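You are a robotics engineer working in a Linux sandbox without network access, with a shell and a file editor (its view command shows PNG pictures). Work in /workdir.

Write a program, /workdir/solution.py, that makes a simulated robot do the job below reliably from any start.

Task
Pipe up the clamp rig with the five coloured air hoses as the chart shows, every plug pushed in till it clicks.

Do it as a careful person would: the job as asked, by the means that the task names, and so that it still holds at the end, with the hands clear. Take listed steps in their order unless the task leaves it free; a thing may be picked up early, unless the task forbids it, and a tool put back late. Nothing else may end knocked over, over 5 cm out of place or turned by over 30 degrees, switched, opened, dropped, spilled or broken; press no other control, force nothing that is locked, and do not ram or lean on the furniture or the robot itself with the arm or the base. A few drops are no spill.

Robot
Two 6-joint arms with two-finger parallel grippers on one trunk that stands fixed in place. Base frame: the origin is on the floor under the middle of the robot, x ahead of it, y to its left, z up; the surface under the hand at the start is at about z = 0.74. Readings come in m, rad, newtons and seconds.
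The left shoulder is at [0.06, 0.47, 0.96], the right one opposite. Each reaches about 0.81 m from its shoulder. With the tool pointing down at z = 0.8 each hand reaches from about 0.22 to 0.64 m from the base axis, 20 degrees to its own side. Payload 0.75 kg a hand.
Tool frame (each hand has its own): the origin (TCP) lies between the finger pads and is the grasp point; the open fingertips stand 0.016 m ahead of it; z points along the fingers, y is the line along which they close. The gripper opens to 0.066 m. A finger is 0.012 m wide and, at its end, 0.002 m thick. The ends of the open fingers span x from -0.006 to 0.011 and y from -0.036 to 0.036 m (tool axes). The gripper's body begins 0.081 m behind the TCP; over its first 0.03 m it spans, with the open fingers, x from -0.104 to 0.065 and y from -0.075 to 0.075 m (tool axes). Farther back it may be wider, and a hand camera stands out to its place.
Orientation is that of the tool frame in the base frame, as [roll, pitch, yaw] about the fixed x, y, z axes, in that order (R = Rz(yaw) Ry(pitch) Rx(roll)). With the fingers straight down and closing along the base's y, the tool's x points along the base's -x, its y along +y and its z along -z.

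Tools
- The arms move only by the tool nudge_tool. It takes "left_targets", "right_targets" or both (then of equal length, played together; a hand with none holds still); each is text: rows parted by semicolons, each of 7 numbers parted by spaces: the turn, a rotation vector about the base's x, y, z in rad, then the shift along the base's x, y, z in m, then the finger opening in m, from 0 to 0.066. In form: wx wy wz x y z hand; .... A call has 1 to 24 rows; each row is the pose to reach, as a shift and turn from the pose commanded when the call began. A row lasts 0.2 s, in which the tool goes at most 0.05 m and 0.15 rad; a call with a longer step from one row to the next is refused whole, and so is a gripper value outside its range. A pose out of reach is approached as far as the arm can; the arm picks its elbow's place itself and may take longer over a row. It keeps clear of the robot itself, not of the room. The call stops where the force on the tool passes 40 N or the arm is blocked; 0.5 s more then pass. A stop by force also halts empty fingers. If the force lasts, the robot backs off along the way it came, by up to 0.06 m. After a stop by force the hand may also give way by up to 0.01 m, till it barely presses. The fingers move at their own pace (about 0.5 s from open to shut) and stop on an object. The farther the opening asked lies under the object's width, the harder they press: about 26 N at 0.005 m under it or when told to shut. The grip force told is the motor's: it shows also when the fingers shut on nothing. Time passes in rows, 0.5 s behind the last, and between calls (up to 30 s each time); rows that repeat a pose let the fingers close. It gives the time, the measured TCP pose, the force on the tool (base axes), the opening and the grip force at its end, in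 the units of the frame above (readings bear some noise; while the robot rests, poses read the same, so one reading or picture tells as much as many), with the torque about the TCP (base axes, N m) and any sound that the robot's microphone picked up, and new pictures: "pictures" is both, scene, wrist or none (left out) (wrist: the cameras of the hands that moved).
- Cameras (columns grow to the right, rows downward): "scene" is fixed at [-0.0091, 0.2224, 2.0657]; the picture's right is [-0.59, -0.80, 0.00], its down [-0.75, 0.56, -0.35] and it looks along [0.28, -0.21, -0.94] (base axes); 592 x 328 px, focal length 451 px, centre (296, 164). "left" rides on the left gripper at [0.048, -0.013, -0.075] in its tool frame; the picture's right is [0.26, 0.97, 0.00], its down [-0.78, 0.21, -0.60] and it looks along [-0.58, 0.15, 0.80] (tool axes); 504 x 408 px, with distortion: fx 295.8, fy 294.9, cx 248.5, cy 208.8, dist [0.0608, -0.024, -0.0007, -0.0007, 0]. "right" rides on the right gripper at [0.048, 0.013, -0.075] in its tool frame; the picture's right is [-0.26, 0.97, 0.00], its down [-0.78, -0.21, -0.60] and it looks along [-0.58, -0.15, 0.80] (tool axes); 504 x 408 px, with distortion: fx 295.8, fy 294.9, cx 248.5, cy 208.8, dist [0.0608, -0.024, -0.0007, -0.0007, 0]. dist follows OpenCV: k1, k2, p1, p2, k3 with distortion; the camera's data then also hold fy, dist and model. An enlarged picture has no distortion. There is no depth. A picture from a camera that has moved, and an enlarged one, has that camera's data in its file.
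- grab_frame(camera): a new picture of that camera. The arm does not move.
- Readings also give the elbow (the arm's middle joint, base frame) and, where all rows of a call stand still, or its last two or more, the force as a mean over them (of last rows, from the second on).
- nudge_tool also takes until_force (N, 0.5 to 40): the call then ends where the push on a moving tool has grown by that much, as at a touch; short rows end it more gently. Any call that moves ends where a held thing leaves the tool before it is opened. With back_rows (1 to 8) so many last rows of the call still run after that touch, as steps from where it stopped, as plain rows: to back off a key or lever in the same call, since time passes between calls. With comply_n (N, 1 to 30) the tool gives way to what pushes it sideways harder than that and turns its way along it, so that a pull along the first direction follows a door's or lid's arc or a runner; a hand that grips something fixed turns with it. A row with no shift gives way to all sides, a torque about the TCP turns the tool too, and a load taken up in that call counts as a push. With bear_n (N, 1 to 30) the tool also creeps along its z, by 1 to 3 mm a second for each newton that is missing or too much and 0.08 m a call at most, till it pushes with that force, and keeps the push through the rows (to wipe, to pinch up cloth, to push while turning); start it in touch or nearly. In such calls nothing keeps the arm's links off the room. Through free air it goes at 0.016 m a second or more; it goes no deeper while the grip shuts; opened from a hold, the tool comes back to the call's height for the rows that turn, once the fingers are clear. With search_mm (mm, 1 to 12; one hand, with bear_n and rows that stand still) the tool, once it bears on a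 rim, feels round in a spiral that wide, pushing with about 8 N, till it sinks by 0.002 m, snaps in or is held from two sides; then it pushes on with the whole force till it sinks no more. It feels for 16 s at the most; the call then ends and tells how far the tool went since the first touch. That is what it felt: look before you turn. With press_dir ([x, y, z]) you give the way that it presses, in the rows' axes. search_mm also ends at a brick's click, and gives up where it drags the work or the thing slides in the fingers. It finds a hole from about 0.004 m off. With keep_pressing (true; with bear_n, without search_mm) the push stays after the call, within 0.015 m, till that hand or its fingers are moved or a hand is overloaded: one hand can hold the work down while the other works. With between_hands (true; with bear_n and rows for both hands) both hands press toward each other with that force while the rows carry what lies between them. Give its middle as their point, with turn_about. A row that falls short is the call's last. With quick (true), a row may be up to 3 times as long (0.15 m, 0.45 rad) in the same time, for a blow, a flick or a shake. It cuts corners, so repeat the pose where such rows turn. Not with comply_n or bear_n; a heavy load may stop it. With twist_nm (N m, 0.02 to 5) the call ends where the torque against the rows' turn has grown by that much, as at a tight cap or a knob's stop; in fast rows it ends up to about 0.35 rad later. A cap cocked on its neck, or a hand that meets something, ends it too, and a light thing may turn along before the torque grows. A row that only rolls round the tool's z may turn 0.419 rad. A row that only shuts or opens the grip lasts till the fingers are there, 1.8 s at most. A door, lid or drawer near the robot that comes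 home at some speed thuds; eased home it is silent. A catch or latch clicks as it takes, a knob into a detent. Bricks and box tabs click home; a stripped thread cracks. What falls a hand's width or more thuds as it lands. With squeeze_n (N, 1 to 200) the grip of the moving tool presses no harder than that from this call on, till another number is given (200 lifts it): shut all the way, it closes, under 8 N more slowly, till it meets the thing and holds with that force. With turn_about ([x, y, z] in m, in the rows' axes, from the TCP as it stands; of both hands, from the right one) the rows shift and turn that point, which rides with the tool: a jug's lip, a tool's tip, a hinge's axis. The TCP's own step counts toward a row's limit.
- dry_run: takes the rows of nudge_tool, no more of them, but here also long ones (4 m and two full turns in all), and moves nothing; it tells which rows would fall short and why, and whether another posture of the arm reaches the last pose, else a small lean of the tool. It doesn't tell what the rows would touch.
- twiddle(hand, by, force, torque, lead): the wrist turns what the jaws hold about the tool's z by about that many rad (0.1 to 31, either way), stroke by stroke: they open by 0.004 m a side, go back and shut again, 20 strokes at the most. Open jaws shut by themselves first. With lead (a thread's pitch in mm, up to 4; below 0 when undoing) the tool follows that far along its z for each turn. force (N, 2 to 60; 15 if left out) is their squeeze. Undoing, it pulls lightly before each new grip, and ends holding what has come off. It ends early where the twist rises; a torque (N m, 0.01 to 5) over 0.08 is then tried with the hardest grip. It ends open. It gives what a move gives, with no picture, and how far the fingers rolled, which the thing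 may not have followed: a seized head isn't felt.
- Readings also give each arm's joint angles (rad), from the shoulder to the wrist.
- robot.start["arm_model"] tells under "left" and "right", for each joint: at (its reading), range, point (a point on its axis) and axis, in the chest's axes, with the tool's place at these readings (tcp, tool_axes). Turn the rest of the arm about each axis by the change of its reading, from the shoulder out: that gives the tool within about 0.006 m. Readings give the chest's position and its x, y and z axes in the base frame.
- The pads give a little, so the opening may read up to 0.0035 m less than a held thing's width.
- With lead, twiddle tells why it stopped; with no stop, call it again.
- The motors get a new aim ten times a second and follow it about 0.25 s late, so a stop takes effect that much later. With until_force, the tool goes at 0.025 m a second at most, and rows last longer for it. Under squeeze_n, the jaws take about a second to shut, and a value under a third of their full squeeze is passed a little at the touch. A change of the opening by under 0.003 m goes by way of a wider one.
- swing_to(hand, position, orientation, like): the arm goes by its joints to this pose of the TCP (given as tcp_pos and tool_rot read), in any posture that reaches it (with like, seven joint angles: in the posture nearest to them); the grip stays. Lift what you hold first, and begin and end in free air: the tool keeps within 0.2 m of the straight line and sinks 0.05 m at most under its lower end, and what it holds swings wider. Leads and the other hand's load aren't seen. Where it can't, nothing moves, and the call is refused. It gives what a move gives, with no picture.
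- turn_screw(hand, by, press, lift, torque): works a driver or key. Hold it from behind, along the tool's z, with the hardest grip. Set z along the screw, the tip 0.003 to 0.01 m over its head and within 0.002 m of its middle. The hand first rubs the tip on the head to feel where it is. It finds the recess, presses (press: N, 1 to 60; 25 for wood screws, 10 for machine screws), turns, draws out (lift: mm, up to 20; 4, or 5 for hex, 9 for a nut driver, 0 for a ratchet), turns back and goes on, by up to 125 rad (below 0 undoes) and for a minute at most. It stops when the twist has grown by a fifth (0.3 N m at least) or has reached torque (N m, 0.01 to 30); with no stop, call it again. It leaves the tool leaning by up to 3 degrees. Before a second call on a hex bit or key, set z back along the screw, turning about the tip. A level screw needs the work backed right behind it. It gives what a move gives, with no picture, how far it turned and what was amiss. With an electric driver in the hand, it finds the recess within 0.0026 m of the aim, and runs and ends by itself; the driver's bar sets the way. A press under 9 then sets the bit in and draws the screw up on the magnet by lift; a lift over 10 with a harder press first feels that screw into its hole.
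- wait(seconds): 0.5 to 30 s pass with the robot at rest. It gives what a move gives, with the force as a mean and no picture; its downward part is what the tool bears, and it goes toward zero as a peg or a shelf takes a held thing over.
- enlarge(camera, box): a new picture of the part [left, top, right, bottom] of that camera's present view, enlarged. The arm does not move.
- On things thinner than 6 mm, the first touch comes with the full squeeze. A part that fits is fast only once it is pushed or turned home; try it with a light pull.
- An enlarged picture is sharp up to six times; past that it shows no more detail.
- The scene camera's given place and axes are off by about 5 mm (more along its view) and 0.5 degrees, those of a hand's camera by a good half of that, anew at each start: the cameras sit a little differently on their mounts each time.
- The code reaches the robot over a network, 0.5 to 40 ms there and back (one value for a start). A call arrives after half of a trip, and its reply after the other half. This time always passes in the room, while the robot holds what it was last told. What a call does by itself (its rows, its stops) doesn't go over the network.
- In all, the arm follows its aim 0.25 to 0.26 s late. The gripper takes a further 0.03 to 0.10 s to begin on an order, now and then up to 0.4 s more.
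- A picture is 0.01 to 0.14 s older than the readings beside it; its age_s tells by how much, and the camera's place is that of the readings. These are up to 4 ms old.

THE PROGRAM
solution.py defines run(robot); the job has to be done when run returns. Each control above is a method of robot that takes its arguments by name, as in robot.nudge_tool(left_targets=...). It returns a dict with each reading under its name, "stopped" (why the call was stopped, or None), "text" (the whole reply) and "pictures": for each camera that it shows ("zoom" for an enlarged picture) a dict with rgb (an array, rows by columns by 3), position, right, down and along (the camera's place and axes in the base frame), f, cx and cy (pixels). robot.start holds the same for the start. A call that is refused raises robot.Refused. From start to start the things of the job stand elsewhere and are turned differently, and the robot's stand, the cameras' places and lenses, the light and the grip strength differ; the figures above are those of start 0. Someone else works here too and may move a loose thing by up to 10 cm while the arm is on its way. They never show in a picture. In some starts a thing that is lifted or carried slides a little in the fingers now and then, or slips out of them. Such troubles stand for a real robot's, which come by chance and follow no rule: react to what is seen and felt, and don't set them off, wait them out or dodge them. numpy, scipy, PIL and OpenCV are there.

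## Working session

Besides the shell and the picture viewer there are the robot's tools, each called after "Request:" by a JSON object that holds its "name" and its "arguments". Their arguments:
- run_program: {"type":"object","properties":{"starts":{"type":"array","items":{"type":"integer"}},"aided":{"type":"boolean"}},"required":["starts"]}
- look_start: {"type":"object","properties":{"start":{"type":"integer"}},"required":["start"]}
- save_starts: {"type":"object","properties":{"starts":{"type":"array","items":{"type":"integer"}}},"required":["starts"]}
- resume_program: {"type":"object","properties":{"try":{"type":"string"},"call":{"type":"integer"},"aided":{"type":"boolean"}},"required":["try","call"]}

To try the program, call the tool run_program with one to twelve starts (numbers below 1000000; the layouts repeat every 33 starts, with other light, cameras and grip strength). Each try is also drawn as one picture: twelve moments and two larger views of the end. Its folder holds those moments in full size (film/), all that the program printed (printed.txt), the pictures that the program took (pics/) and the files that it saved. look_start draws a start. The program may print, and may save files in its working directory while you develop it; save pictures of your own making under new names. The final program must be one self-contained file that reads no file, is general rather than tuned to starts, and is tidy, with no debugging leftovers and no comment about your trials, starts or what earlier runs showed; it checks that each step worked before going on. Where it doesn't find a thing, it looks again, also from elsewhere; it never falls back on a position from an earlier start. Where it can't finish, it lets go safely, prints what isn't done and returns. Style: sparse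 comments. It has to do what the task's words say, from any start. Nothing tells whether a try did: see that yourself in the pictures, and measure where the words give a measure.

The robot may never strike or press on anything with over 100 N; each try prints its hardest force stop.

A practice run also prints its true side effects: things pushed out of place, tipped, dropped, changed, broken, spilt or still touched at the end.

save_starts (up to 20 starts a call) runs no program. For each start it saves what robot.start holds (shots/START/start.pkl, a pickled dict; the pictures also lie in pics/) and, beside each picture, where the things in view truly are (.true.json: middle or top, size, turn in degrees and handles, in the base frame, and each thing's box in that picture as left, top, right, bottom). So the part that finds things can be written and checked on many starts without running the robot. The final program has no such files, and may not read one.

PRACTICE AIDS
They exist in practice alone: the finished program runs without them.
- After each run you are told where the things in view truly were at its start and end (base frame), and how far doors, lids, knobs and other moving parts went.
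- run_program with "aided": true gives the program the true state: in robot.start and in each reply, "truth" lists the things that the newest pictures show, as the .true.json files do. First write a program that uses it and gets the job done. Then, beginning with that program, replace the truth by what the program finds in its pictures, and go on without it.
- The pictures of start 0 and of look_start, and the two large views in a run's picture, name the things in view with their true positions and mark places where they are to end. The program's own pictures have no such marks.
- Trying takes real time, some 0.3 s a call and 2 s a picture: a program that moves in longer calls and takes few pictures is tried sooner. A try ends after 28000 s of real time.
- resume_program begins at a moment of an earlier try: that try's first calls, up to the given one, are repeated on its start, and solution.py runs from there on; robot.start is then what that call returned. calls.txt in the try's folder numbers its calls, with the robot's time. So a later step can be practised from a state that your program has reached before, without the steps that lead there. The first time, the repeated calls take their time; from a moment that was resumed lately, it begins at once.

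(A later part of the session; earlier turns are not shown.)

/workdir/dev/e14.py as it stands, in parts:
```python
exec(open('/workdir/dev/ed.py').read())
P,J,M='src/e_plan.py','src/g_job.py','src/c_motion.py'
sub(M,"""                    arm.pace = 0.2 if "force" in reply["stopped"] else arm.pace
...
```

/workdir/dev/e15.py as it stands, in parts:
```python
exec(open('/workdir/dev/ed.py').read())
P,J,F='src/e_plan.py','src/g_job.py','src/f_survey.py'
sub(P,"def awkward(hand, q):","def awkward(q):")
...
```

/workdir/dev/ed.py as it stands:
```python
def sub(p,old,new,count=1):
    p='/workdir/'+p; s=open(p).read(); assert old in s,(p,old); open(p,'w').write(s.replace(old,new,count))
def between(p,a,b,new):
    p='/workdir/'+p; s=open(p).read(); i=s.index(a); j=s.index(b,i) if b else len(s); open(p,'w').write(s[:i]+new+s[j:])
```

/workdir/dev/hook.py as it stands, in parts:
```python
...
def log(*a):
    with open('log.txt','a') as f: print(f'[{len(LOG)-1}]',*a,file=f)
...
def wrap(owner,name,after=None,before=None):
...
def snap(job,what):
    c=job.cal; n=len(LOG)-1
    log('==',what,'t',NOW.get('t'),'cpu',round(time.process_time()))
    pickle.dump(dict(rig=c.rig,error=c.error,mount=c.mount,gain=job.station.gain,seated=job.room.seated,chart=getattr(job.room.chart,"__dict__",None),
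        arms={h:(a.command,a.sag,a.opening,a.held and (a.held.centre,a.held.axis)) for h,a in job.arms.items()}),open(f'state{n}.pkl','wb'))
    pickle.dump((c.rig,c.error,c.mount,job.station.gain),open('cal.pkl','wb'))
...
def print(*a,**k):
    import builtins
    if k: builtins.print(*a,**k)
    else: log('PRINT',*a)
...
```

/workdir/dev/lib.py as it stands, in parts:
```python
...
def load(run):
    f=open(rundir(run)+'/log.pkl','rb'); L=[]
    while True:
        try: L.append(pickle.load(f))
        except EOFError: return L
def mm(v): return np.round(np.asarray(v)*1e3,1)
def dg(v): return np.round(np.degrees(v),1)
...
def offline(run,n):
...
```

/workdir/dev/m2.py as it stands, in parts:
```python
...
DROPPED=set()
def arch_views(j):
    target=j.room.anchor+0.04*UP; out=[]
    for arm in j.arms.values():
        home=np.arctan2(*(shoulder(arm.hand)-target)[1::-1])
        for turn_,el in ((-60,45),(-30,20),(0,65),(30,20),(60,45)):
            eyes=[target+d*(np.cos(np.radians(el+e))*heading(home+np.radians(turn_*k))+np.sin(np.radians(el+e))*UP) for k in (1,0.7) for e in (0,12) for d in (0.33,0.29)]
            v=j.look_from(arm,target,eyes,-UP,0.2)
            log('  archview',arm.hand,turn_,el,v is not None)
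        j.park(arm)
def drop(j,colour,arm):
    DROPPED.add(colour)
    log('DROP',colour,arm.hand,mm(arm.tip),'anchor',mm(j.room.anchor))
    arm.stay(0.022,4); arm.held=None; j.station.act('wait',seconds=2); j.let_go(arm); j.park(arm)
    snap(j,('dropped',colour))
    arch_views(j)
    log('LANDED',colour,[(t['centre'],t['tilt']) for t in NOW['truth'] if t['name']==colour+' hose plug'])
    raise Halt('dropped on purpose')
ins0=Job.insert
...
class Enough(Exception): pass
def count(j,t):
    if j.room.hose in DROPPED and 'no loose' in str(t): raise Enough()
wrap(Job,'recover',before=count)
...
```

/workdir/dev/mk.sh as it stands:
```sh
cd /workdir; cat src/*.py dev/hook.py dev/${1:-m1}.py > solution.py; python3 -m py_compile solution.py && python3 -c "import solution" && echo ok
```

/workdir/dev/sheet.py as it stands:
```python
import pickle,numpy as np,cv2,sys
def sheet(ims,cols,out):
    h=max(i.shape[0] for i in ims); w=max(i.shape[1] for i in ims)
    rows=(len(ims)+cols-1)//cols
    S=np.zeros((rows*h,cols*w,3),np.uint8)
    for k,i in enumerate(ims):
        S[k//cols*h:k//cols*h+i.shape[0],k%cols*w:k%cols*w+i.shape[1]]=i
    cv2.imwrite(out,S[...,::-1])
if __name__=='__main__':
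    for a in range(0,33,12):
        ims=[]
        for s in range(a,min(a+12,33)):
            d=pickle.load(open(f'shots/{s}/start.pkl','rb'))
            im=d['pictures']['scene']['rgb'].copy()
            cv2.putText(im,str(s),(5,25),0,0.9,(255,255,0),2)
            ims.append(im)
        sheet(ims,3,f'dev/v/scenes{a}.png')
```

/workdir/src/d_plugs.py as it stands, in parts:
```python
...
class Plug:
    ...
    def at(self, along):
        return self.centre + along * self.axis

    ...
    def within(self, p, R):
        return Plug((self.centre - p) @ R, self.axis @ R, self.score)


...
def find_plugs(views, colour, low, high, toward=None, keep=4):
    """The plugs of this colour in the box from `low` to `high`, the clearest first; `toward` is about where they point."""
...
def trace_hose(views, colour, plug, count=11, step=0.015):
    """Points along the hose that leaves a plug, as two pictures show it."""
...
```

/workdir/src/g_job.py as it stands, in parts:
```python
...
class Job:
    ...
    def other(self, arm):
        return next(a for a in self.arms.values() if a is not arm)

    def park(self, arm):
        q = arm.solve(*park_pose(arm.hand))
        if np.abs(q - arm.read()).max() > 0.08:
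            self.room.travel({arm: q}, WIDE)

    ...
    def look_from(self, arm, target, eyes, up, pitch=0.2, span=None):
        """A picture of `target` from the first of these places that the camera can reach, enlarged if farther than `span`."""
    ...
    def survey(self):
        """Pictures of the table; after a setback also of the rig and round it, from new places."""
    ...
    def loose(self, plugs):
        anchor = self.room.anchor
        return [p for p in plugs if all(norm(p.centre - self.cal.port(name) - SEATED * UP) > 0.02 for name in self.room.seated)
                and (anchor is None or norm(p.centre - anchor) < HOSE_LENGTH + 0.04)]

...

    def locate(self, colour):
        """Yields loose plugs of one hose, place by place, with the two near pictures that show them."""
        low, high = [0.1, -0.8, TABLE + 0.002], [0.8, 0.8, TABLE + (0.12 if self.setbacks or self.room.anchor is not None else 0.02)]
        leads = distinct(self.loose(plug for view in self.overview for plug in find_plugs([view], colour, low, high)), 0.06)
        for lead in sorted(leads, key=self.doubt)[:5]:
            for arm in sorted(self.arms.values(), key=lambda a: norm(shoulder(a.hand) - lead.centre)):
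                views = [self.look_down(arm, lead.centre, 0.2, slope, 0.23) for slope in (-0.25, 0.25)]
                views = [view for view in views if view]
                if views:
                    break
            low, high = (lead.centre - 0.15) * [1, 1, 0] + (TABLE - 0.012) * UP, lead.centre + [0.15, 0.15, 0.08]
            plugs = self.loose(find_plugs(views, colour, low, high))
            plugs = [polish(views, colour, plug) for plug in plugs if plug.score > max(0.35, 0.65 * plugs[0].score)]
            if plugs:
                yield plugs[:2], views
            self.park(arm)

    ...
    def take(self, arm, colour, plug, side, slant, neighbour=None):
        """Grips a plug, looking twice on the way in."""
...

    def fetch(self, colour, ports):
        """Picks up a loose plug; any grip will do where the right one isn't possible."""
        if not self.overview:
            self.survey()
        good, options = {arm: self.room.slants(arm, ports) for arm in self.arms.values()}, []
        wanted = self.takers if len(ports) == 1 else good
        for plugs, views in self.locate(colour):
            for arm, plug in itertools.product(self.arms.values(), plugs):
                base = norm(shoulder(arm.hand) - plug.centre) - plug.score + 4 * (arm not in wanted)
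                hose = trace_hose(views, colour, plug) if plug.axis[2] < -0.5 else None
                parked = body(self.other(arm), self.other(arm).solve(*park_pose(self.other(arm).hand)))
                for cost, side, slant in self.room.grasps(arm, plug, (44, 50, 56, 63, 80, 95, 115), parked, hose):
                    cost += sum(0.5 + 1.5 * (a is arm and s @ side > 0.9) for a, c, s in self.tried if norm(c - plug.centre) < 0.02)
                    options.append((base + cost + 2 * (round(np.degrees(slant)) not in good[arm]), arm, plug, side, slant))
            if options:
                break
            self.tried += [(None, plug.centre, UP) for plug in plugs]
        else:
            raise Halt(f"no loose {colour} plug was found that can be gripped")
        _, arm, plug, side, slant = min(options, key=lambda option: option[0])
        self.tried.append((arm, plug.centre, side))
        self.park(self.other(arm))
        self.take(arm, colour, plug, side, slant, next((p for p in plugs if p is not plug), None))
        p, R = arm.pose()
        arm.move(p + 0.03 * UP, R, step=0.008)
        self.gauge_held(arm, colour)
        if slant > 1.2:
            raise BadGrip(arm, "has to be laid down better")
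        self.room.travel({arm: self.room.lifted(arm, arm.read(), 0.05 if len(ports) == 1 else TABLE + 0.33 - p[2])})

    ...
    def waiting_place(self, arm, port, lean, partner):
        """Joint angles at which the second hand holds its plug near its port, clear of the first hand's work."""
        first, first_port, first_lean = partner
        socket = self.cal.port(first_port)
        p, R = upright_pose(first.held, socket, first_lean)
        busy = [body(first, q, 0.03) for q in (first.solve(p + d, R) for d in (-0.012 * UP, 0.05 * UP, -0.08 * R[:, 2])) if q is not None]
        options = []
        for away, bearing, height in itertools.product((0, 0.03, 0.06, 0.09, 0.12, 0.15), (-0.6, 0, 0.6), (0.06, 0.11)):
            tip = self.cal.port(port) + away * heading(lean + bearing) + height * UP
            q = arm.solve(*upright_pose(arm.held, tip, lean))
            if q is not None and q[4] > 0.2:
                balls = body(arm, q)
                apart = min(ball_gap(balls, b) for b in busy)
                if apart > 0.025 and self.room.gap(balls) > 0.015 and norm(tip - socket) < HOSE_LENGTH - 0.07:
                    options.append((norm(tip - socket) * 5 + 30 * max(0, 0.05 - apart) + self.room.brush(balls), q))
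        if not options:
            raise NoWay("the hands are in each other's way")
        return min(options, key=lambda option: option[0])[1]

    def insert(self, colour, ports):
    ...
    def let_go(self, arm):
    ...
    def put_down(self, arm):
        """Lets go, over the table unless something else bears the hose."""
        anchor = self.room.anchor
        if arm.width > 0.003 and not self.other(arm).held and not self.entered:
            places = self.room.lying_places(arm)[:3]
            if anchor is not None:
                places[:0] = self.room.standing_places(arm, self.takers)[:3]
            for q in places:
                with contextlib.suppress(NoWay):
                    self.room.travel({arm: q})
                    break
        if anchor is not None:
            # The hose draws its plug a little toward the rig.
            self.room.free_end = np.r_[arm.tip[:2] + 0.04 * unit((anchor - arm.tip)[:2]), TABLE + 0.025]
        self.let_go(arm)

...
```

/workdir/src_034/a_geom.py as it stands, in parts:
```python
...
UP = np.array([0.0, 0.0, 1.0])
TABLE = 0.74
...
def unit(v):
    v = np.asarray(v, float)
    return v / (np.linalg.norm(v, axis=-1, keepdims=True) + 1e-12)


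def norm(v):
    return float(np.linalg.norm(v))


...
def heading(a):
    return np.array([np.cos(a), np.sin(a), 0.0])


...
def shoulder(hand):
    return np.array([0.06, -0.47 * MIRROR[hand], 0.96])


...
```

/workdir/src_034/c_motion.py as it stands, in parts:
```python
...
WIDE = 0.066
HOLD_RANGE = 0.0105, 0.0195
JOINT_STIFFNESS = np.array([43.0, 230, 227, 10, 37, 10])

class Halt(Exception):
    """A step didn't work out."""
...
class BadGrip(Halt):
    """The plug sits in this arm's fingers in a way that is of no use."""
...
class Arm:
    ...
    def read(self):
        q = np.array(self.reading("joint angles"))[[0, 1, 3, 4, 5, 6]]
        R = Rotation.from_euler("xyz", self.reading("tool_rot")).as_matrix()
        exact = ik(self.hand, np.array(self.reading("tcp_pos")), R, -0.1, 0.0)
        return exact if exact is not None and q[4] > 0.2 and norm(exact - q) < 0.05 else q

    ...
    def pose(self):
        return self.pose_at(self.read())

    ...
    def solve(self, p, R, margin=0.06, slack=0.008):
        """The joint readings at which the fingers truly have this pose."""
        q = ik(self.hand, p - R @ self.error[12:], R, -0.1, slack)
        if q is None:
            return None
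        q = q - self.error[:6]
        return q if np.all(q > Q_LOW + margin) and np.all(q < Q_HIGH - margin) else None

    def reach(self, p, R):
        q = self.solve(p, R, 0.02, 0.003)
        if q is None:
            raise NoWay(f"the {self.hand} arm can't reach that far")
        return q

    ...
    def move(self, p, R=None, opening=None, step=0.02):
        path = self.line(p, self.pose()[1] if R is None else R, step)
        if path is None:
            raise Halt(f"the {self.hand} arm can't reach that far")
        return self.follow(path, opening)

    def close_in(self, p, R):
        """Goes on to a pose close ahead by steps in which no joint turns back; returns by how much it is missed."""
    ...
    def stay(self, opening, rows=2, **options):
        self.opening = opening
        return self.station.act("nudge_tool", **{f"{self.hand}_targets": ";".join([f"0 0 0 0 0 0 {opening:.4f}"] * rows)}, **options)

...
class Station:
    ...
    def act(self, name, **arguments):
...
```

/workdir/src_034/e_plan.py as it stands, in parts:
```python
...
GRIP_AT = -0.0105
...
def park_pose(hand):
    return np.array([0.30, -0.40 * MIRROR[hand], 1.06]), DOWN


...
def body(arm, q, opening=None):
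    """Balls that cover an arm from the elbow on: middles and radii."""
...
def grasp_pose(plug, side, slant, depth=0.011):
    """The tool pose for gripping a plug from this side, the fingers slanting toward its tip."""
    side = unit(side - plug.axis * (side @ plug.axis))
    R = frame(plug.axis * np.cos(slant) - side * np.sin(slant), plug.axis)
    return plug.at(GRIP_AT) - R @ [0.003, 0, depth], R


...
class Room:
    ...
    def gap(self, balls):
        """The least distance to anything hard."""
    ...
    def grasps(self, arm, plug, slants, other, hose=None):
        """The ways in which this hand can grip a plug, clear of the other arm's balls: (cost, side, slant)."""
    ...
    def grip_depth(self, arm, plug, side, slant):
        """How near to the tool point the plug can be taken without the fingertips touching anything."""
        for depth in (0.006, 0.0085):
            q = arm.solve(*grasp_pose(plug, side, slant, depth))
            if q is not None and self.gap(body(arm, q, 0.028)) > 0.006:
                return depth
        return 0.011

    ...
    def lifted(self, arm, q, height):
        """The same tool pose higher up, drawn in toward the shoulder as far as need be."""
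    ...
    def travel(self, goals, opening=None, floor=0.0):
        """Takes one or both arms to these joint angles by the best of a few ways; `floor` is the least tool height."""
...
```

```bash
cd /workdir; cat > dev/t94.py <<'EOF'
exec(open('/workdir/dev/lib.py').read())
F=sorted(pickle.load(open('/workdir/dev/found0.pkl','rb'))+pickle.load(open('/workdir/dev/found1.pkl','rb')),key=lambda f:f[:2])
CH={'red':['S','P'],'blue':['1','B'],'yellow':['2','A'],'green':['3','C'],'white':['4','D']}
for run,n,col,c,ax,hose in F[int(sys.argv[1])::2]:
    job=offline(run,n); room=job.room; room.hose=col; job.ports=CH[col]; plug=Plug(c,ax); a=room.anchor; toward=unit((a-c)*[1,1,0])
    print(run,col,mm(c-a).round(),'gap',mm(room.gap((c[None],0))),'takers',[x.hand for x in job.takers],'hose',mm(hose[[1,3,5,8,11]]-c).round().astype(int).tolist())
    for arm in job.arms.values():
        o=job.other(arm); parked=body(o,o.solve(*park_pose(o.hand)))
        def best(pl,sl,h):
            G=[g for g in room.grasps(arm,pl,sl,parked,h) if g[1]@toward<0.3]
            if not G: return '-'
            g=min(G,key=lambda g:g[0]); return f"{g[0]:.1f}@{dg(np.arctan2(g[1][1],g[1][0])):.0f}/{dg(g[2]):.0f}"
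        s=f"   {arm.hand:5s} direct {best(plug,(44,50,56,63,80),hose)} stub"
        for k in (1,2,3,4):
            axis=unit(hose[k-1]-hose[k+1]); s+=' '+best(Plug(hose[k]-GRIP_AT*axis,axis),(50,63,80),hose)
        print(s)
EOF
(python3 dev/t94.py 0 > dev/v/a.txt &  python3 dev/t94.py 1 > dev/v/b.txt; wait); cat dev/v/a.txt dev/v/b.txt
```

```text
035_start1 red [ 32. 128. -89.] gap 3.0 takers ['left'] hose [[-6, -10, 41], [-6, -19, 70], [-6, -19, 100], [-8, -21, 144], [-19, -25, 188]]
   left  direct 0.7@90/63 stub 0.8@90/63 1.0@80/63 0.7@120/63 0.4@70/50
   right direct - stub - - - -
035_start1 yellow [-57.  73. -60.] gap 20.1 takers ['left', 'right'] hose [[15, 5, 40], [25, 6, 68], [34, 7, 97], [43, 20, 138], [51, 23, 180]]
   left  direct 0.4@179/56 stub 0.8@177/63 0.8@168/63 0.8@168/63 0.8@169/63
   right direct 0.5@-160/56 stub 0.8@-151/63 0.8@-149/63 0.7@-129/50 0.1@-129/50
035_start1 white [-23.  68. -31.] gap 8.7 takers ['right', 'left'] hose [[24, 0, 34], [43, -6, 56], [50, -17, 83], [59, -22, 125], [51, -11, 166]]
   left  direct 2.8@165/80 stub - 8.1@106/80 6.5@124/80 6.1@155/80
   right direct 2.0@-172/80 stub - - 3.0@-165/80 1.1@-148/63
035_start11 blue [-49. -22. -62.] gap 11.7 takers ['left', 'right'] hose [[-24, -1, 36], [-34, 2, 63], [-35, 5, 93], [-45, 8, 137], [-41, 12, 180]]
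   left  direct - stub - 0.3@161/50 0.6@100/50 0.7@150/63
   right direct - stub 0.9@-85/50 0.1@-157/50 0.7@161/50 0.6@-70/50
035_start11 green [-92.  39. -23.] gap 17.1 takers ['right', 'left'] hose [[27, 1, 33], [42, 11, 57], [42, 31, 79], [38, 61, 112], [55, 74, 149]]
   left  direct 4.7@152/80 stub 5.8@159/80 3.8@167/80 2.7@173/80 1.4@-172/63
   right direct 0.0@-136/50 stub 0.1@-115/50 0.3@-111/50 0.7@-138/63 0.8@-156/63
035_start16 red [-46.  86. -60.] gap 9.6 takers ['left'] hose [[5, -4, 42], [12, -5, 72], [13, -3, 101], [16, 1, 146], [23, -5, 189]]
   left  direct 0.6@171/56 stub 0.7@110/63 0.7@90/63 0.7@90/63 0.5@-160/50
   right direct - stub 1.1@-139/50 1.2@-149/63 1.2@-150/63 1.0@-150/63
035_start16 yellow [-44.  17. -60.] gap 7.0 takers ['right', 'left'] hose [[-1, 14, 40], [-1, 21, 69], [-3, 35, 96], [-2, 50, 138], [1, 65, 180]]
   left  direct - stub 9.1@100/50 7.4@180/50 5.3@171/50 2.9@133/50
   right direct - stub 0.7@-100/63 0.7@-111/63 1.3@-111/63 1.8@-113/80
035_start16 white [-157.   19.  -68.] gap 11.6 takers ['right'] hose [[20, 7, 37], [32, 13, 63], [42, 17, 92], [50, 29, 133], [57, 31, 177]]
   left  direct 2.8@145/80 stub - 1.9@155/63 2.3@156/63 2.8@157/63
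   right direct 0.7@-172/63 stub 1.4@-118/63 0.7@-119/63 0.8@-80/63 0.7@-100/50
035_start4 blue [-110.   -2.  -22.] gap 18.2 takers ['right', 'left'] hose [[22, 6, 36], [33, 13, 63], [39, 17, 92], [38, 24, 136], [61, 28, 172]]
   left  direct 1.3@126/63 stub 1.6@-178/80 0.8@121/63 0.8@157/63 0.8@158/63
   right direct 0.4@-87/56 stub 0.1@-86/50 0.7@-106/63 0.7@-80/63 0.6@-90/50
035_start4 green [-91.  30. -22.] gap 18.0 takers ['right', 'left'] hose [[14, -15, 38], [23, -22, 65], [31, -31, 93], [39, -41, 136], [54, -50, 174]]
   left  direct 3.3@158/80 stub 2.5@164/80 2.6@164/80 3.5@154/80 3.0@154/80
   right direct 0.4@-144/56 stub 0.6@-100/50 0.7@-100/63 0.1@-90/50 0.1@-90/50
035_start1 blue [-46. -12. -61.] gap 9.4 takers ['left', 'right'] hose [[-8, 1, 42], [-14, 8, 70], [-20, 11, 99], [-35, 15, 142], [-37, 17, 185]]
   left  direct - stub 1.0@90/50 0.1@90/50 0.5@90/50 0.5@90/50
   right direct - stub 0.7@-70/63 0.7@-70/63 0.5@-70/50 0.7@-70/63
035_start1 green [-44.   5. -62.] gap 7.2 takers ['left', 'right'] hose [[-5, -3, 42], [-15, 2, 70], [-23, 2, 99], [-26, -6, 142], [-41, 7, 181]]
   left  direct - stub 2.9@-178/50 1.6@-176/50 0.2@150/50 0.4@170/50
   right direct - stub 0.7@-80/63 0.8@-166/50 0.2@150/50 0.4@170/50
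035_start11 red [  5.  88. -14.] gap 16.0 takers ['left'] hose [[-26, -15, 30], [-34, -27, 56], [-42, -35, 84], [-50, -48, 126], [-47, -71, 164]]
   left  direct 0.3@123/50 stub 0.2@132/50 0.2@172/50 0.6@80/50 0.3@147/50
   right direct - stub - 0.4@-168/50 0.7@-174/50 0.4@-174/50
035_start11 yellow [-55.  48. -63.] gap 17.1 takers ['left', 'right'] hose [[24, 12, 33], [40, 22, 57], [51, 22, 84], [64, 35, 125], [61, 61, 158]]
   left  direct 2.4@175/63 stub 1.9@169/80 1.9@163/80 2.4@166/80 3.2@169/80
   right direct 2.4@-173/63 stub 1.6@-153/80 1.6@-163/80 2.3@-172/80 2.8@179/80
035_start11 white [-46.  41. -58.] gap 9.4 takers ['right'] hose [[8, 7, 41], [12, 15, 69], [22, 16, 97], [41, 30, 135], [31, 38, 177]]
   left  direct - stub - - 8.2@148/63 9.2@148/80
   right direct - stub 2.3@-123/80 2.0@-121/80 2.2@-121/80 2.2@-119/63
035_start16 blue [-101.   18.  -22.] gap 17.5 takers ['right', 'left'] hose [[17, 0, 39], [28, 1, 67], [36, 2, 96], [45, 3, 140], [68, -2, 176]]
   left  direct 0.8@118/63 stub 0.8@157/63 0.8@158/63 0.8@159/63 0.5@139/50
   right direct 0.1@-99/50 stub 0.8@-90/63 0.8@-90/63 0.7@-109/50 0.7@179/50
035_start16 green [-108.   25.  -21.] gap 18.6 takers ['right', 'left'] hose [[18, -5, 38], [31, -6, 66], [41, -7, 94], [53, -11, 137], [65, -13, 178]]
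   left  direct 2.5@160/80 stub 2.6@159/80 2.8@159/80 2.6@160/80 2.5@160/80
   right direct 0.1@-110/50 stub 0.8@-90/63 0.8@-90/63 0.6@-90/50 0.6@-90/50
035_start4 red [-20. 122. -70.] gap 10.3 takers ['left', 'right'] hose [[1, -10, 41], [3, -17, 70], [0, -17, 100], [0, -18, 145], [2, -28, 188]]
   left  direct 0.7@90/63 stub 0.7@80/63 0.7@171/63 0.1@-161/50 0.2@160/50
   right direct - stub - 1.4@-160/50 0.7@-161/50 1.4@-160/63
035_start4 yellow [-52.  41. -48.] gap 15.0 takers ['left', 'right'] hose [[27, 7, 33], [44, 15, 56], [66, 16, 76], [87, 25, 114], [106, 37, 152]]
   left  direct 17.2@158/44 stub 13.2@153/63 13.1@-179/63 14.7@170/80 15.3@141/63
   right direct 7.0@-165/56 stub 3.9@-112/63 9.5@-167/80 14.7@170/80 -
035_start4 white [-60.  31. -61.] gap 19.1 takers ['left', 'right'] hose [[30, -9, 28], [56, -19, 36], [83, -31, 41], [99, -36, 78], [79, -20, 115]]
   left  direct - stub - - - -
   right direct 0.4@-176/56 stub 2.3@-156/80 4.5@-147/80 - -
```

```bash
cd /workdir; python3 - <<'EOF'
import sys; sys.path.insert(0,'dev')
from ed import *
g='src/g_job.py'; e='src/e_plan.py'
sub(e,"""        options = []
        for roll, slant in itertools.product(np.radians(np.arange(0, 360, 10)), np.radians(slants)):
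            side = across @ heading(roll)
            p, R = grasp_pose(plug, side, slant)
            qs = [arm.solve(p - back * R[:, 2], R) for back in (0, 0.07)]
            if any(q is None or q[4] < 0.2 for q in qs) or R[2, 2] > 0.1:
""","""        # A hand that comes from under the arch of a hose gets caught in it.
        under = np.zeros(3) if hose is None or self.anchor is None else unit((self.anchor - plug.centre) * [1, 1, 0])
        options = []
        for roll, slant in itertools.product(np.radians(np.arange(0, 360, 10)), np.radians(slants)):
            side = across @ heading(roll)
            p, R = grasp_pose(plug, side, slant)
            qs = [arm.solve(p - back * R[:, 2], R) for back in (0, 0.07)]
            if any(q is None or q[4] < 0.2 for q in qs) or R[2, 2] > 0.1 or side @ under > 0.3:
""")
sub(g,'''    def locate(self, colour):
        """Yields loose plugs of one hose, place by place, with the two near pictures that show them."""
''','''    def look_round(self):
        """Pictures from all sides of the place where the present hose leaves the rig."""
        target, views = self.room.anchor + 0.02 * UP, []
        for arm in self.arms.values():
            home = np.arctan2(*(shoulder(arm.hand) - target)[1::-1]) + 0.15 * np.sin(2.4 * self.setbacks)
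            for aside, rise in ((-1.05, 0.8), (-0.5, 0.35), (0.5, 0.35), (1.05, 0.8)):
                eyes = [target + d * (np.cos(rise + more) * heading(home + k * aside) + np.sin(rise + more) * UP)
                        for k in (1, 0.7) for more in (0, 0.2) for d in (0.33, 0.29)]
                views.append(self.look_from(arm, target, eyes, -UP))
            self.park(arm)
        return [view for view in views if view]

    def locate(self, colour):
        """Yields loose plugs of one hose, place by place, with the near pictures that show them."""
        anchor = self.room.anchor
        if anchor is not None and not self.overview:
            views = self.look_round()
            plugs = find_plugs(views, colour, (anchor - 0.22) * [1, 1, 0] + TABLE * UP, anchor + [0.22, 0.22, 0.02], keep=6)
            yield from (([plug], views) for plug in self.loose(plugs)[:1] if plug.score > 0.33)
        if not self.overview:
            self.survey()
''')
sub(g,"(0.12 if self.setbacks or self.room.anchor is not None else 0.02)]","(0.12 if self.setbacks or anchor is not None else 0.02)]")
between(g,'    def fetch(self, colour, ports):','        p, R = arm.pose()\n        arm.move(p + 0.03 * UP','''    def draw_out(self, arm, colour, plug, stretch, side, slant):
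        """Lifts a plug that is hemmed in by a stretch of its hose."""
        p, R = grasp_pose(stretch, side, slant, self.room.grip_depth(arm, stretch, side, slant))
        self.room.travel({arm: arm.reach(p - 0.07 * R[:, 2], R)}, 0.028)
        arm.move(p - 0.007 * R[:, 2], R, step=0.008)
        arm.close_in(p, R)
        arm.stay(0.0, 4)
        if not EMPTY < arm.width < HOLD_RANGE[0]:
            raise Halt(f"the {colour} hose wasn't caught")
        arm.held = Plug(stretch.at(norm(plug.centre - stretch.centre)), stretch.axis).within(*arm.pose())
        for back in (0, 0.06):
            arm.move(p + 0.045 * UP - back * R[:, 2], R, step=0.008)

    def holds(self, arm, plug, hose, ports):
        """The ways to get hold of a plug, by itself or by a stretch of its hose: (cost, what is gripped, side, slant)."""
        other = self.other(arm)
        parked, good = body(other, other.solve(*park_pose(other.hand))), self.room.slants(arm, ports)
        unfit = len(ports) == 1 and arm not in self.takers
        things = [(plug, (44, 50, 56, 63, 80, 95, 115), 4 * unfit)]
        if self.room.anchor is not None and self.setbacks:
            axes = unit(hose[:-2] - hose[2:])
            things += [(Plug(hose[k + 1] - GRIP_AT * axes[k], axes[k]), (50, 63, 80), 4 + 0.25 * k) for k in range(4)]
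        for thing, slants, base in things:
            for cost, side, slant in self.room.grasps(arm, thing, slants, parked, hose if thing.axis[2] < -0.5 else None):
                cost += sum(0.5 + 1.5 * (a is arm and s @ side > 0.9) for a, c, s in self.tried if norm(c - thing.centre) < 0.02)
                yield base + cost + 2 * (thing is plug and round(np.degrees(slant)) not in good), thing, side, slant

    def fetch(self, colour, ports):
        """Picks up a loose plug; any grip will do where the right one isn't possible."""
        options = []
        for plugs, views in self.locate(colour):
            for plug in plugs:
                hose = trace_hose(views, colour, plug)
                options += [(cost + norm(shoulder(arm.hand) - plug.centre) - plug.score, arm, plug, *hold)
                            for arm in self.arms.values() for cost, *hold in self.holds(arm, plug, hose, ports)]
            if options:
                break
            self.tried += [(None, plug.centre, UP) for plug in plugs]
        else:
            raise Halt(f"no loose {colour} plug was found that can be gripped")
        _, arm, plug, thing, side, slant = min(options, key=lambda option: option[0])
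        self.tried.append((arm, thing.centre, side))
        self.park(self.other(arm))
        if thing is not plug:
            self.draw_out(arm, colour, plug, thing, side, slant)
            raise BadGrip(arm, "hangs by its hose and has to be set down")
        self.take(arm, colour, plug, side, slant, next((p for p in plugs if p is not plug), None))
''')
sub(g,"        if arm.width > 0.003 and not self.other","        if arm.width > EMPTY and not self.other")
sub(g,"""                with contextlib.suppress(NoWay):
                    self.room.travel({arm: q})
""","""                with contextlib.suppress(NoWay):
                    if arm.width < HOLD_RANGE[0]:
                        # A plug that is held by its hose hangs low.
                        self.room.travel({arm: self.room.lifted(arm, q, 0.08)})
                    self.room.travel({arm: q})
""")
sub('src/c_motion.py',"HOLD_RANGE = 0.0105, 0.0195\n","EMPTY, HOLD_RANGE = 0.0015, (0.0105, 0.0195)\n")
EOF
grep -n "def find_plugs" -A12 src/d_plugs.py | head -20; grep -h "put_down" runs/03*/log.txt | awk '{print $4}' | sort -n | uniq -c | head -30
```

```text
283:def find_plugs(views, colour, low, high, toward=None, keep=4):
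284-    """The plugs of this colour in the box from `low` to `high`, the clearest first; `toward` is about where they point."""
285-    low, high = np.asarray(low, float), np.asarray(high, float)
286-
287-    def allowed(axes):
288-        return 1 if toward is None else axes @ toward > 0.5
289-
290-    leads = []
291-    angles = np.linspace(0, 2 * np.pi, 30, endpoint=False)
292-    for view in views:
293-        depth = np.clip(view.depth((low + high) / 2), 0.09, 0.4)
294-        for pixel, along in anchors(view, colour, depth):
295-            ray = view.rays([pixel])[0]
     12 0.0
      3 0.3
      1 4.5
      1 4.6
      1 4.9
      2 13.0
      6 13.1
     11 13.2
      9 13.3
      9 13.4
     11 13.5
      2 13.6
      3 13.7
      3 13.8
      3 13.9
      2 14.0
      4 14.1
      4 14.2
      1 14.3
      1 15.7
```

```bash
cd /workdir; python3 - <<'EOF'
import sys; sys.path.insert(0,'dev')
from ed import *
open('dev/hook.py','a').write('''wrap(Job,'draw_out',lambda r,j,a,*x: log('  drawn',mm(a.width),mm(a.tip)),lambda j,a,col,p,st,side,slant: log(' DRAW',a.hand,'up',mm(norm(p.centre-st.centre)),'side',np.round(side,2),dg(slant)))
wrap(Job,'look_round',lambda r,j: log(' ROUND',len(r),[(t['centre'],t['tilt']) for t in NOW['truth'] if t['name']==j.room.hose+' hose plug']))
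''')
between('dev/m2.py','def arch_views(j):','def drop(','')
between('dev/m2.py',"    snap(j,('dropped',colour))","    raise Halt('dropped","")
sub('dev/m2.py',"    if j.room.hose in DROPPED and 'no loose' in str(t): raise Enough()","    if j.setbacks>6: raise Enough()")
sub('dev/m2.py',"arm.stay(0.022,4); arm.held=None; j.station.act('wait',seconds=2); j.let_go(arm); j.park(arm)","arm.stay(0.022,4); arm.held=None; j.station.act('wait',seconds=2); j.let_go(arm); j.park(arm); j.room.free_end=arm.pose()[0]*0+j.room.anchor*[1,1,0]+[-0.06,0,TABLE+0.025]")
EOF
cat dev/m2.py | head -20; sh dev/mk.sh m2
```

```text
run0=run
import random
RNG=random.Random()
DROPPED=set()
def drop(j,colour,arm):
    DROPPED.add(colour)
    log('DROP',colour,arm.hand,mm(arm.tip),'anchor',mm(j.room.anchor))
    arm.stay(0.022,4); arm.held=None; j.station.act('wait',seconds=2); j.let_go(arm); j.park(arm); j.room.free_end=arm.pose()[0]*0+j.room.anchor*[1,1,0]+[-0.06,0,TABLE+0.025]
    raise Halt('dropped on purpose')
ins0=Job.insert
def insert(j,colour,ports):
    if len(ports)==1 and colour not in DROPPED:
        arm,port,lean=j.share(ports)[0]
        if RNG.random()<0.5: j.room.travel({arm:arm.reach(*upright_pose(arm.held,j.cal.port(port)+0.05*UP,lean))})
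        drop(j,colour,arm)
    return ins0(j,colour,ports)
Job.insert=insert
pass0=Job.pass_on
def pass_on(j,arm,colour):
    if colour not in DROPPED and RNG.random()<0.4: drop(j,colour,arm)
ok
```

Request:
{"name": "run_program", "arguments": {"starts": [1,4,11,16], "aided": true}}

```text
start 1: the program ran to its end; ended at 1458 s after 764 calls; force stops 0; side effects: none; picture: runs/036_start1/film.png
truly, at the start (base frame, m): red air hose middle [0.467, -0.302, 0.744]; red hose plug middle [0.36, -0.271, 0.747], turned 153.0 degrees; red hose plug middle [0.379, -0.234, 0.747], turned 154.0 degrees; blue air hose middle [0.442, 0.375, 0.744]; blue hose plug middle [0.339, 0.33, 0.747], turned -168.0 degrees; blue hose plug middle [0.33, 0.371, 0.747], turned -167.0 degrees; yellow air hose middle [0.431, -0.372, 0.744]; yellow hose plug middle [0.321, -0.39, 0.747], turned 178.0 degrees; yellow hose plug middle [0.322, -0.348, 0.747], turned 179.0 degrees; green air hose middle [0.39, 0.275, 0.744]; white air hose middle [0.261, -0.09, 0.744]; white hose plug middle [0.26, 0.022, 0.747], turned 79.0 degrees; white hose plug middle [0.301, 0.015, 0.747], turned 80.0 degrees
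truly, at the end (base frame, m): red air hose middle [0.521, 0.101, 0.914]; red hose plug middle [0.518, 0.061, 0.8], turned 25.0 degrees; blue air hose middle [0.464, 0.044, 0.905]; blue hose plug middle [0.517, 0.013, 0.8], turned 45.0 degrees; blue hose plug middle [0.411, 0.033, 0.801], turned 46.0 degrees; yellow air hose middle [0.474, 0.036, 0.896]; yellow hose plug middle [0.41, 0.087, 0.8], turned 106.0 degrees; yellow hose plug middle [0.517, -0.035, 0.8], turned 63.0 degrees; green air hose middle [0.464, -0.067, 0.908]; green hose plug middle [0.518, -0.083, 0.8], turned 89.0 degrees; green hose plug middle [0.41, -0.058, 0.8], turned 83.0 degrees; white air hose middle [0.463, -0.123, 0.899]; white hose plug middle [0.41, -0.112, 0.8], turned 102.0 degrees; white hose plug middle [0.517, -0.131, 0.801], turned 85.0 degrees

start 4: the program ran to its end; ended at 1921 s after 846 calls; force stops 1, the hardest at 40 N; side effects: none; picture: runs/036_start4/film.png
truly, at the start (base frame, m): red air hose middle [0.374, -0.295, 0.744]; red hose plug middle [0.268, -0.258, 0.747], turned 150.0 degrees; red hose plug middle [0.288, -0.224, 0.748], turned 91.0 degrees; blue air hose middle [0.381, 0.27, 0.744]; blue hose plug middle [0.27, 0.295, 0.747], turned 150.0 degrees; blue hose plug middle [0.291, 0.332, 0.747], turned 149.0 degrees; yellow air hose middle [0.444, -0.44, 0.744]; yellow hose plug middle [0.332, -0.428, 0.747], turned 163.0 degrees; yellow hose plug middle [0.344, -0.388, 0.747], turned 164.0 degrees; green air hose middle [0.557, 0.206, 0.744]; green hose plug middle [0.447, 0.184, 0.747], turned -180.0 degrees; green hose plug middle [0.447, 0.226, 0.747], turned 170.0 degrees; white air hose middle [0.287, -0.173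, 0.744]; white hose plug middle [0.281, -0.078, 0.747], turned 73.0 degrees; white hose plug middle [0.321, -0.09, 0.747], turned 68.0 degrees
truly, at the end (base frame, m): red air hose middle [0.516, 0.05, 0.911]; red hose plug middle [0.518, 0.011, 0.8], turned 69.0 degrees; blue air hose middle [0.427, -0.042, 0.881]; blue hose plug middle [0.517, -0.037, 0.801], turned 88.0 degrees; blue hose plug middle [0.354, -0.064, 0.76], turned 109.0 degrees; yellow air hose middle [0.468, -0.013, 0.895]; yellow hose plug middle [0.41, 0.037, 0.8], turned 175.0 degrees; yellow hose plug middle [0.518, -0.084, 0.8], turned 69.0 degrees; green air hose middle [0.467, -0.135, 0.906]; green hose plug middle [0.518, -0.133, 0.8], turned 93.0 degrees; green hose plug middle [0.41, -0.109, 0.801], turned 104.0 degrees; white air hose middle [0.445, -0.175, 0.881]; white hose plug middle [0.437, -0.191, 0.799], turned -8.0 degrees; white hose plug middle [0.518, -0.181, 0.801], turned 60.0 degrees

start 11: the program ran to its end; ended at 1814 s after 888 calls; force stops 0; side effects: none; picture: runs/036_start11/film.png
truly, at the start (base frame, m): red air hose middle [0.419, -0.26, 0.744]; red hose plug middle [0.308, -0.271, 0.747], turned 175.0 degrees; red hose plug middle [0.312, -0.229, 0.747], turned 175.0 degrees; blue air hose middle [0.591, 0.259, 0.744]; blue hose plug middle [0.48, 0.245, 0.747], turned 175.0 degrees; blue hose plug middle [0.483, 0.287, 0.747], turned 177.0 degrees; yellow air hose middle [0.526, -0.389, 0.744]; yellow hose plug middle [0.417, -0.417, 0.747], turned -177.0 degrees; yellow hose plug middle [0.415, -0.375, 0.747], turned -176.0 degrees; green air hose middle [0.425, 0.141, 0.744]; green hose plug middle [0.316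, 0.114, 0.748], turned 161.0 degrees; green hose plug middle [0.333, 0.152, 0.747], turned 154.0 degrees; white air hose middle [0.296, -0.103, 0.744]; white hose plug middle [0.32, 0.006, 0.747], turned 65.0 degrees; white hose plug middle [0.358, -0.01, 0.747], turned 67.0 degrees
truly, at the end (base frame, m): red air hose middle [0.583, 0.051, 0.912]; red hose plug middle [0.568, 0.011, 0.8], turned 22.0 degrees; red hose plug middle [0.568, 0.095, 0.81], turned 32.0 degrees; blue air hose middle [0.518, -0.011, 0.905]; blue hose plug middle [0.568, -0.037, 0.8], turned 99.0 degrees; blue hose plug middle [0.46, -0.017, 0.8], turned 167.0 degrees; yellow air hose middle [0.498, -0.029, 0.896]; yellow hose plug middle [0.46, 0.037, 0.8], turned 160.0 degrees; yellow hose plug middle [0.568, -0.085, 0.8], turned 66.0 degrees; green air hose middle [0.498, -0.093, 0.896]; green hose plug middle [0.568, -0.133, 0.8], turned 68.0 degrees; green hose plug middle [0.46, -0.108, 0.8], turned 60.0 degrees; white air hose middle [0.515, -0.171, 0.899]; white hose plug middle [0.46, -0.162, 0.8], turned 77.0 degrees; white hose plug middle [0.568, -0.181, 0.8], turned 81.0 degrees

start 16: the program ran to its end; ended at 1598 s after 797 calls; force stops 0; side effects: none; picture: runs/036_start16/film.png
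truly, at the start (base frame, m): red air hose middle [0.437, -0.32, 0.744]; red hose plug middle [0.327, -0.295, 0.747], turned 158.0 degrees; red hose plug middle [0.345, -0.258, 0.747], turned 157.0 degrees; blue air hose middle [0.509, 0.322, 0.744]; blue hose plug middle [0.401, 0.306, 0.747], turned 177.0 degrees; blue hose plug middle [0.399, 0.327, 0.747], turned -173.0 degrees; yellow air hose middle [0.479, -0.361, 0.75]; yellow hose plug middle [0.426, -0.453, 0.749], turned 76.0 degrees; yellow hose plug middle [0.404, -0.441, 0.748], turned -139.0 degrees; green air hose middle [0.426, 0.242, 0.744]; green hose plug middle [0.323, 0.192, 0.747], turned -164.0 degrees; green hose plug middle [0.316, 0.233, 0.747], turned -161.0 degrees; white air hose middle [0.342, -0.094, 0.744]; white hose plug middle [0.334, 0.018, 0.747], turned 82.0 degrees; white hose plug middle [0.375, 0.013, 0.747], turned 84.0 degrees
truly, at the end (base frame, m): red air hose middle [0.571, 0.053, 0.914]; red hose plug middle [0.568, 0.011, 0.8], turned 26.0 degrees; blue air hose middle [0.512, -0.024, 0.909]; blue hose plug middle [0.567, -0.037, 0.801], turned 78.0 degrees; blue hose plug middle [0.461, -0.018, 0.801], turned 76.0 degrees; yellow air hose middle [0.521, -0.024, 0.901]; yellow hose plug middle [0.568, -0.085, 0.8], turned -145.0 degrees; green air hose middle [0.516, -0.113, 0.908]; green hose plug middle [0.568, -0.133, 0.8], turned 81.0 degrees; green hose plug middle [0.46, -0.108, 0.8], turned 57.0 degrees; white air hose middle [0.522, -0.171, 0.907]; white hose plug middle [0.568, -0.181, 0.8], turned 65.0 degrees; white hose plug middle [0.46, -0.162, 0.8], turned -6.0 degrees
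```

```bash
cd /workdir; for d in runs/036_*; do echo "## $d"; grep -h "DROP\|ROUND\|DRAW\|drawn\|DONE\|FAILED\|PRINT\|Traceback\|standing\| take " $d/log.txt | grep -v "dropped on purpose" | awk '/DROP/{on=1} on{print} /DONE|FAILED/{on=0}' | sed 's/(\[0.5[16][78], [-0-9.]*, 0.80*1*\], [0-3])//; s/ hose: the plug in the//' | cut -c1-130; done
```

```text
## runs/036_start1
[104] DROP red left [522.5 147.8 853.1] anchor [520.  64. 832.]
[125]  ROUND 6 [, ([0.518, 0.153, 0.82], 33)]
[125]  take left side [-0.96  0.28 -0.1 ] 50.0
[166] PRINT red left hand didn't click into port S
[169]  take left side [-0.5   0.87  0.  ] 50.0
[188] DONE red 340.1 [[0.518, 0.061, 0.8], [0.517, 0.145, 0.814]]
[258] DROP blue left [413.3  37.  846. ] anchor [519.3  16.  832. ]
[280]  ROUND 7 [, ([0.419, 0.036, 0.808], 32)]
[280]  take right side [-0.11 -0.95  0.29] 56.0
[318] DONE blue 592.1 [[0.518, 0.013, 0.8], [0.409, 0.035, 0.819]]
[392] DROP yellow left [407.4  92.5 848.5] anchor [518.5 -32.  832. ]
[414]  ROUND 7 [([0.472, 0.008, 0.791], 36), ]
[414]  take right side [-0.66 -0.51  0.56] 63.0
[438] PRINT yellow hose: port A is hidden
[439]   standing 10 [323.9  13.8 746.6]
[454]  take left side [-0.93 -0.36  0.11] 50.0
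[490] DONE yellow 932.6 [[0.41, 0.088, 0.821], [0.517, -0.035, 0.8]]
[573] DROP green left [407.6 -55.9 841.8] anchor [517.8 -80.  832. ]
[592]  ROUND 5 [, ([0.417, -0.062, 0.809], 24)]
[592]  take right side [-0.3  -0.95 -0.08] 50.0
[629] DONE green 1183.6 [[0.518, -0.083, 0.8], [0.41, -0.057, 0.82]]
[700] DROP white left [ 405.1 -107.7  837.4] anchor [ 517.1 -127.9  832. ]
[721]  ROUND 6 [([0.477, -0.114, 0.8], 30), ]
[721]  take right side [-0.58 -0.75  0.31] 63.0
[763] DONE white 1458.0 [[0.41, -0.111, 0.821], [0.518, -0.131, 0.801]]
## runs/036_start11
[98] DROP red left [506.7 159.3 913.9] anchor [566.9   9.  832. ]
[118]  ROUND 6 [, ([0.546, 0.136, 0.759], 24)]
[118]  take left side [-0.33  0.91  0.24] 63.0
[164] DONE red 306.1 [[0.568, 0.011, 0.8], [0.571, 0.097, 0.838]]
[234] DROP blue left [459.2 -18.6 842. ] anchor [566.9 -39.  832. ]
[252]  ROUND 5 [, ([0.519, -0.034, 0.77], 37)]
[252]  DRAW right up 47.5 side [-0.89  0.37 -0.27] 50.0
[259]   drawn 4.2 [457.8 -29.1 813. ]
[259] PRINT blue right hand hangs by its hose and has to be set down
[259]   standing 14 [ 393.7 -138.9  746. ]
[277]  ROUND 5 [, ([0.421, -0.089, 0.772], 3)]
[301]  take right side [-0.87  0.5  -0.02] 50.0
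[338] DONE blue 678.9 [[0.568, -0.037, 0.8], [0.461, -0.019, 0.82]]
[395] DROP yellow left [455.1  35.8 848.4] anchor [567. -87. 832.]
[415]  ROUND 6 [([0.455, 0.02, 0.812], 22), ]
[415]  take left side [-0.33  0.86  0.38] 56.0
[451] DONE yellow 909.2 [[0.461, 0.04, 0.818], [0.568, -0.085, 0.8]]
[523] DROP green left [427.7 -96.4 840. ] anchor [ 567. -135.  832.]
[544]  ROUND 6 [, ([0.435, -0.106, 0.803], 47)]
[544]  take right side [-0.33 -0.91  0.25] 50.0
[580] DONE green 1150.3 [[0.568, -0.133, 0.8], [0.459, -0.107, 0.82]]
[711] DROP white right [ 400.5 -138.6  824.6] anchor [ 567.1 -183.   832. ]
[732]  ROUND 6 [([0.522, -0.146, 0.786], 18), ]
[732]  DRAW right up 32.2 side [-0.6  -0.7   0.39] 80.0
[739]   drawn 3.9 [ 479.7 -194.2  848.1]
[739] PRINT white right hand hangs by its hose and has to be set down
[739]   standing 31 [ 439.2 -312.2  748.4]
[758]  ROUND 5 [([0.523, -0.156, 0.787], 6), ]
[787]  take right side [-0.5  -0.86  0.09] 50.0
[795] PRINT white right hand is not held
[815]  ROUND 6 [([0.523, -0.156, 0.787], 6), ]
[815]  take right side [-0.34 -0.94  0.01] 50.0
[887] DONE white 1814.0 [[0.448, -0.164, 0.821], [0.568, -0.181, 0.8]]
## runs/036_start16
[100] DROP red left [568.5  98.7 851.2] anchor [570.6  13.6 832. ]
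[118]  ROUND 5 [, ([0.587, 0.121, 0.814], 36)]
[118]  take left side [-0.81  0.58 -0.1 ] 50.0
[161] DONE red 302.2 [[0.568, 0.011, 0.8], [0.569, 0.098, 0.832]]
[232] DROP blue left [463.9 -14.  841.5] anchor [571.  -34.4 832. ]
[250]  ROUND 5 [, ([0.467, -0.02, 0.809], 22)]
[250]  take right side [-0.32 -0.95 -0.02] 50.0
[285] DONE blue 541.9 [[0.568, -0.037, 0.8], [0.459, -0.015, 0.822]]
[357] DROP yellow left [462.3  38.8 842.1] anchor [571.3 -82.4 832. ]
[377]  ROUND 6 [([0.523, -0.048, 0.772], 11), ]
[377]  DRAW right up 32.2 side [-0.5  -0.86  0.07] 63.0
[385]   drawn 4.6 [500.6 -89.1 826.8]
[385] PRINT yellow right hand hangs by its hose and has to be set down
[385]   standing 20 [377.  -33.6 746.2]
[406]  ROUND 6 [([0.505, -0.052, 0.772], 18), ]
[406]  take right side [-0.17 -0.94  0.29] 56.0
[445] DONE yellow 890.2 [[0.462, 0.039, 0.826], [0.568, -0.085, 0.8]]
[512] DROP green left [ 461.5 -106.1  841.7] anchor [ 571.7 -130.4  832. ]
[533]  ROUND 6 [, ([0.468, -0.11, 0.809], 24)]
[533]  take right side [ 0.   -1.   -0.08] 50.0
[567] DONE green 1126.0 [[0.568, -0.133, 0.8], [0.462, -0.108, 0.821]]
[664] DROP white right [ 463.8 -160.   842.6] anchor [ 572.1 -178.4  832. ]
[685]  ROUND 6 [, ([0.523, -0.172, 0.772], 13)]
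[685]  DRAW right up 32.0 side [-0.17 -0.97  0.18] 50.0
[692]   drawn 4.3 [ 511.6 -212.8  841.2]
[692] PRINT white right hand hangs by its hose and has to be set down
[692]   standing 30 [ 424.9 -263.2  746. ]
[712]  ROUND 5 [, ([0.528, -0.236, 0.758], 32)]
[712]  take right side [ 0.48 -0.68  0.55] 56.0
[796] DONE white 1597.6 [[0.568, -0.181, 0.8], [0.46, -0.162, 0.824]]
## runs/036_start4
[99] DROP red left [510.4  94.2 857.8] anchor [514.1   7.3 832. ]
[123]  ROUND 8 [, ([0.504, 0.102, 0.815], 56)]
[123]  take left side [-0.69  0.66  0.29] 63.0
[155] DONE red 311.5 [[0.518, 0.011, 0.8], [0.519, 0.096, 0.83]]
[224] DROP blue left [406.1 -18.6 840.7] anchor [513.7 -40.7 832. ]
[246]  ROUND 7 [, ([0.465, -0.065, 0.772], 15)]
[246]  DRAW right up 32.4 side [ 0.49 -0.79  0.37] 50.0
[252]   drawn 5.2 [ 478.6 -100.5  850.6]
[252] PRINT blue right hand hangs by its hose and has to be set down
[252]   standing 14 [320.7 -92.8 746. ]
[275]  ROUND 7 [, ([0.361, -0.059, 0.763], 27)]
[275]  take right side [-0.86  0.33  0.38] 63.0
[310] DONE blue 664.9 [[0.518, -0.037, 0.8], [0.413, -0.015, 0.824]]
[375] DROP yellow left [404.9  35.2 853.3] anchor [513.4 -88.7 832. ]
[396]  ROUND 6 [([0.465, -0.019, 0.771], 32), ]
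[396]  DRAW right up 32.2 side [-0.75 -0.42  0.51] 50.0
[406] PRINT yellow hose: a move was stopped: stopped in row 8 (right hand): the force on the tool passed its limit at 40 N (the re
[406]   standing 21 [313.  -88.1 746. ]
[409] PRINT yellow hose: a move was stopped: stopped in row 19 (right hand): the arm was blocked; the commanded pose is now the me
[409]   standing 21 [313.  -88.1 746. ]
[419] PRINT blue hose: it has come out of port B
[442]  ROUND 6 [([0.369, -0.035, 0.773], 11), ]
[442]  take right side [-0.99  0.03  0.16] 50.0
[476] DONE yellow 1046.5 [[0.413, 0.036, 0.822], [0.518, -0.085, 0.8]]
[548] DROP green left [ 404.3 -111.2  843.5] anchor [ 513.  -136.7  832. ]
[569]  ROUND 6 [, ([0.417, -0.113, 0.809], 27)]
[569]  take right side [-0.4  -0.91 -0.08] 50.0
[604] DONE green 1289.6 [[0.518, -0.133, 0.8], [0.412, -0.107, 0.823]]
[703] DROP white left [ 381.  -149.6  847. ] anchor [ 512.6 -184.7  832. ]
[724]  ROUND 6 [([0.464, -0.134, 0.774], 39), ]
[724]  DRAW right up 32.6 side [-0.6  -0.15  0.78] 80.0
[732]   drawn 0.0 [ 408.2 -156.6  865.2]
[732] PRINT white right hand hangs by its hose and has to be set down
[735] PRINT white hose: a move was stopped: stopped in row 1 (right hand): the held thing left the tool; the commanded pose is now
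[755]  ROUND 6 [([0.472, -0.14, 0.767], 52), ]
[755]  DRAW right up 75.8 side [-0.97 -0.23  0.  ] 63.0
[761] PRINT white hose: the white hose wasn't caught
[780]  ROUND 6 [([0.471, -0.133, 0.766], 54), ]
[780]  DRAW right up 61.5 side [-0.86 -0.27  0.43] 50.0
[786] PRINT white hose: the white hose wasn't caught
[805]  ROUND 6 [([0.472, -0.145, 0.766], 55), ]
[805]  DRAW right up 46.5 side [0.02 0.03 1.  ] 50.0
[811] PRINT white hose: the white hose wasn't caught
[830]  ROUND 6 [([0.472, -0.145, 0.766], 55), ]
[830]  DRAW right up 47.7 side [-0.9  -0.12  0.42] 50.0
[838]   drawn 4.8 [ 411.8 -146.8  837.5]
[838] PRINT white right hand hangs by its hose and has to be set down
[838]   standing 31 [ 392.5 -305.   746. ]
[845] FAILED white 1920.5 [[0.472, -0.145, 0.766], [0.518, -0.18, 0.801]]
```

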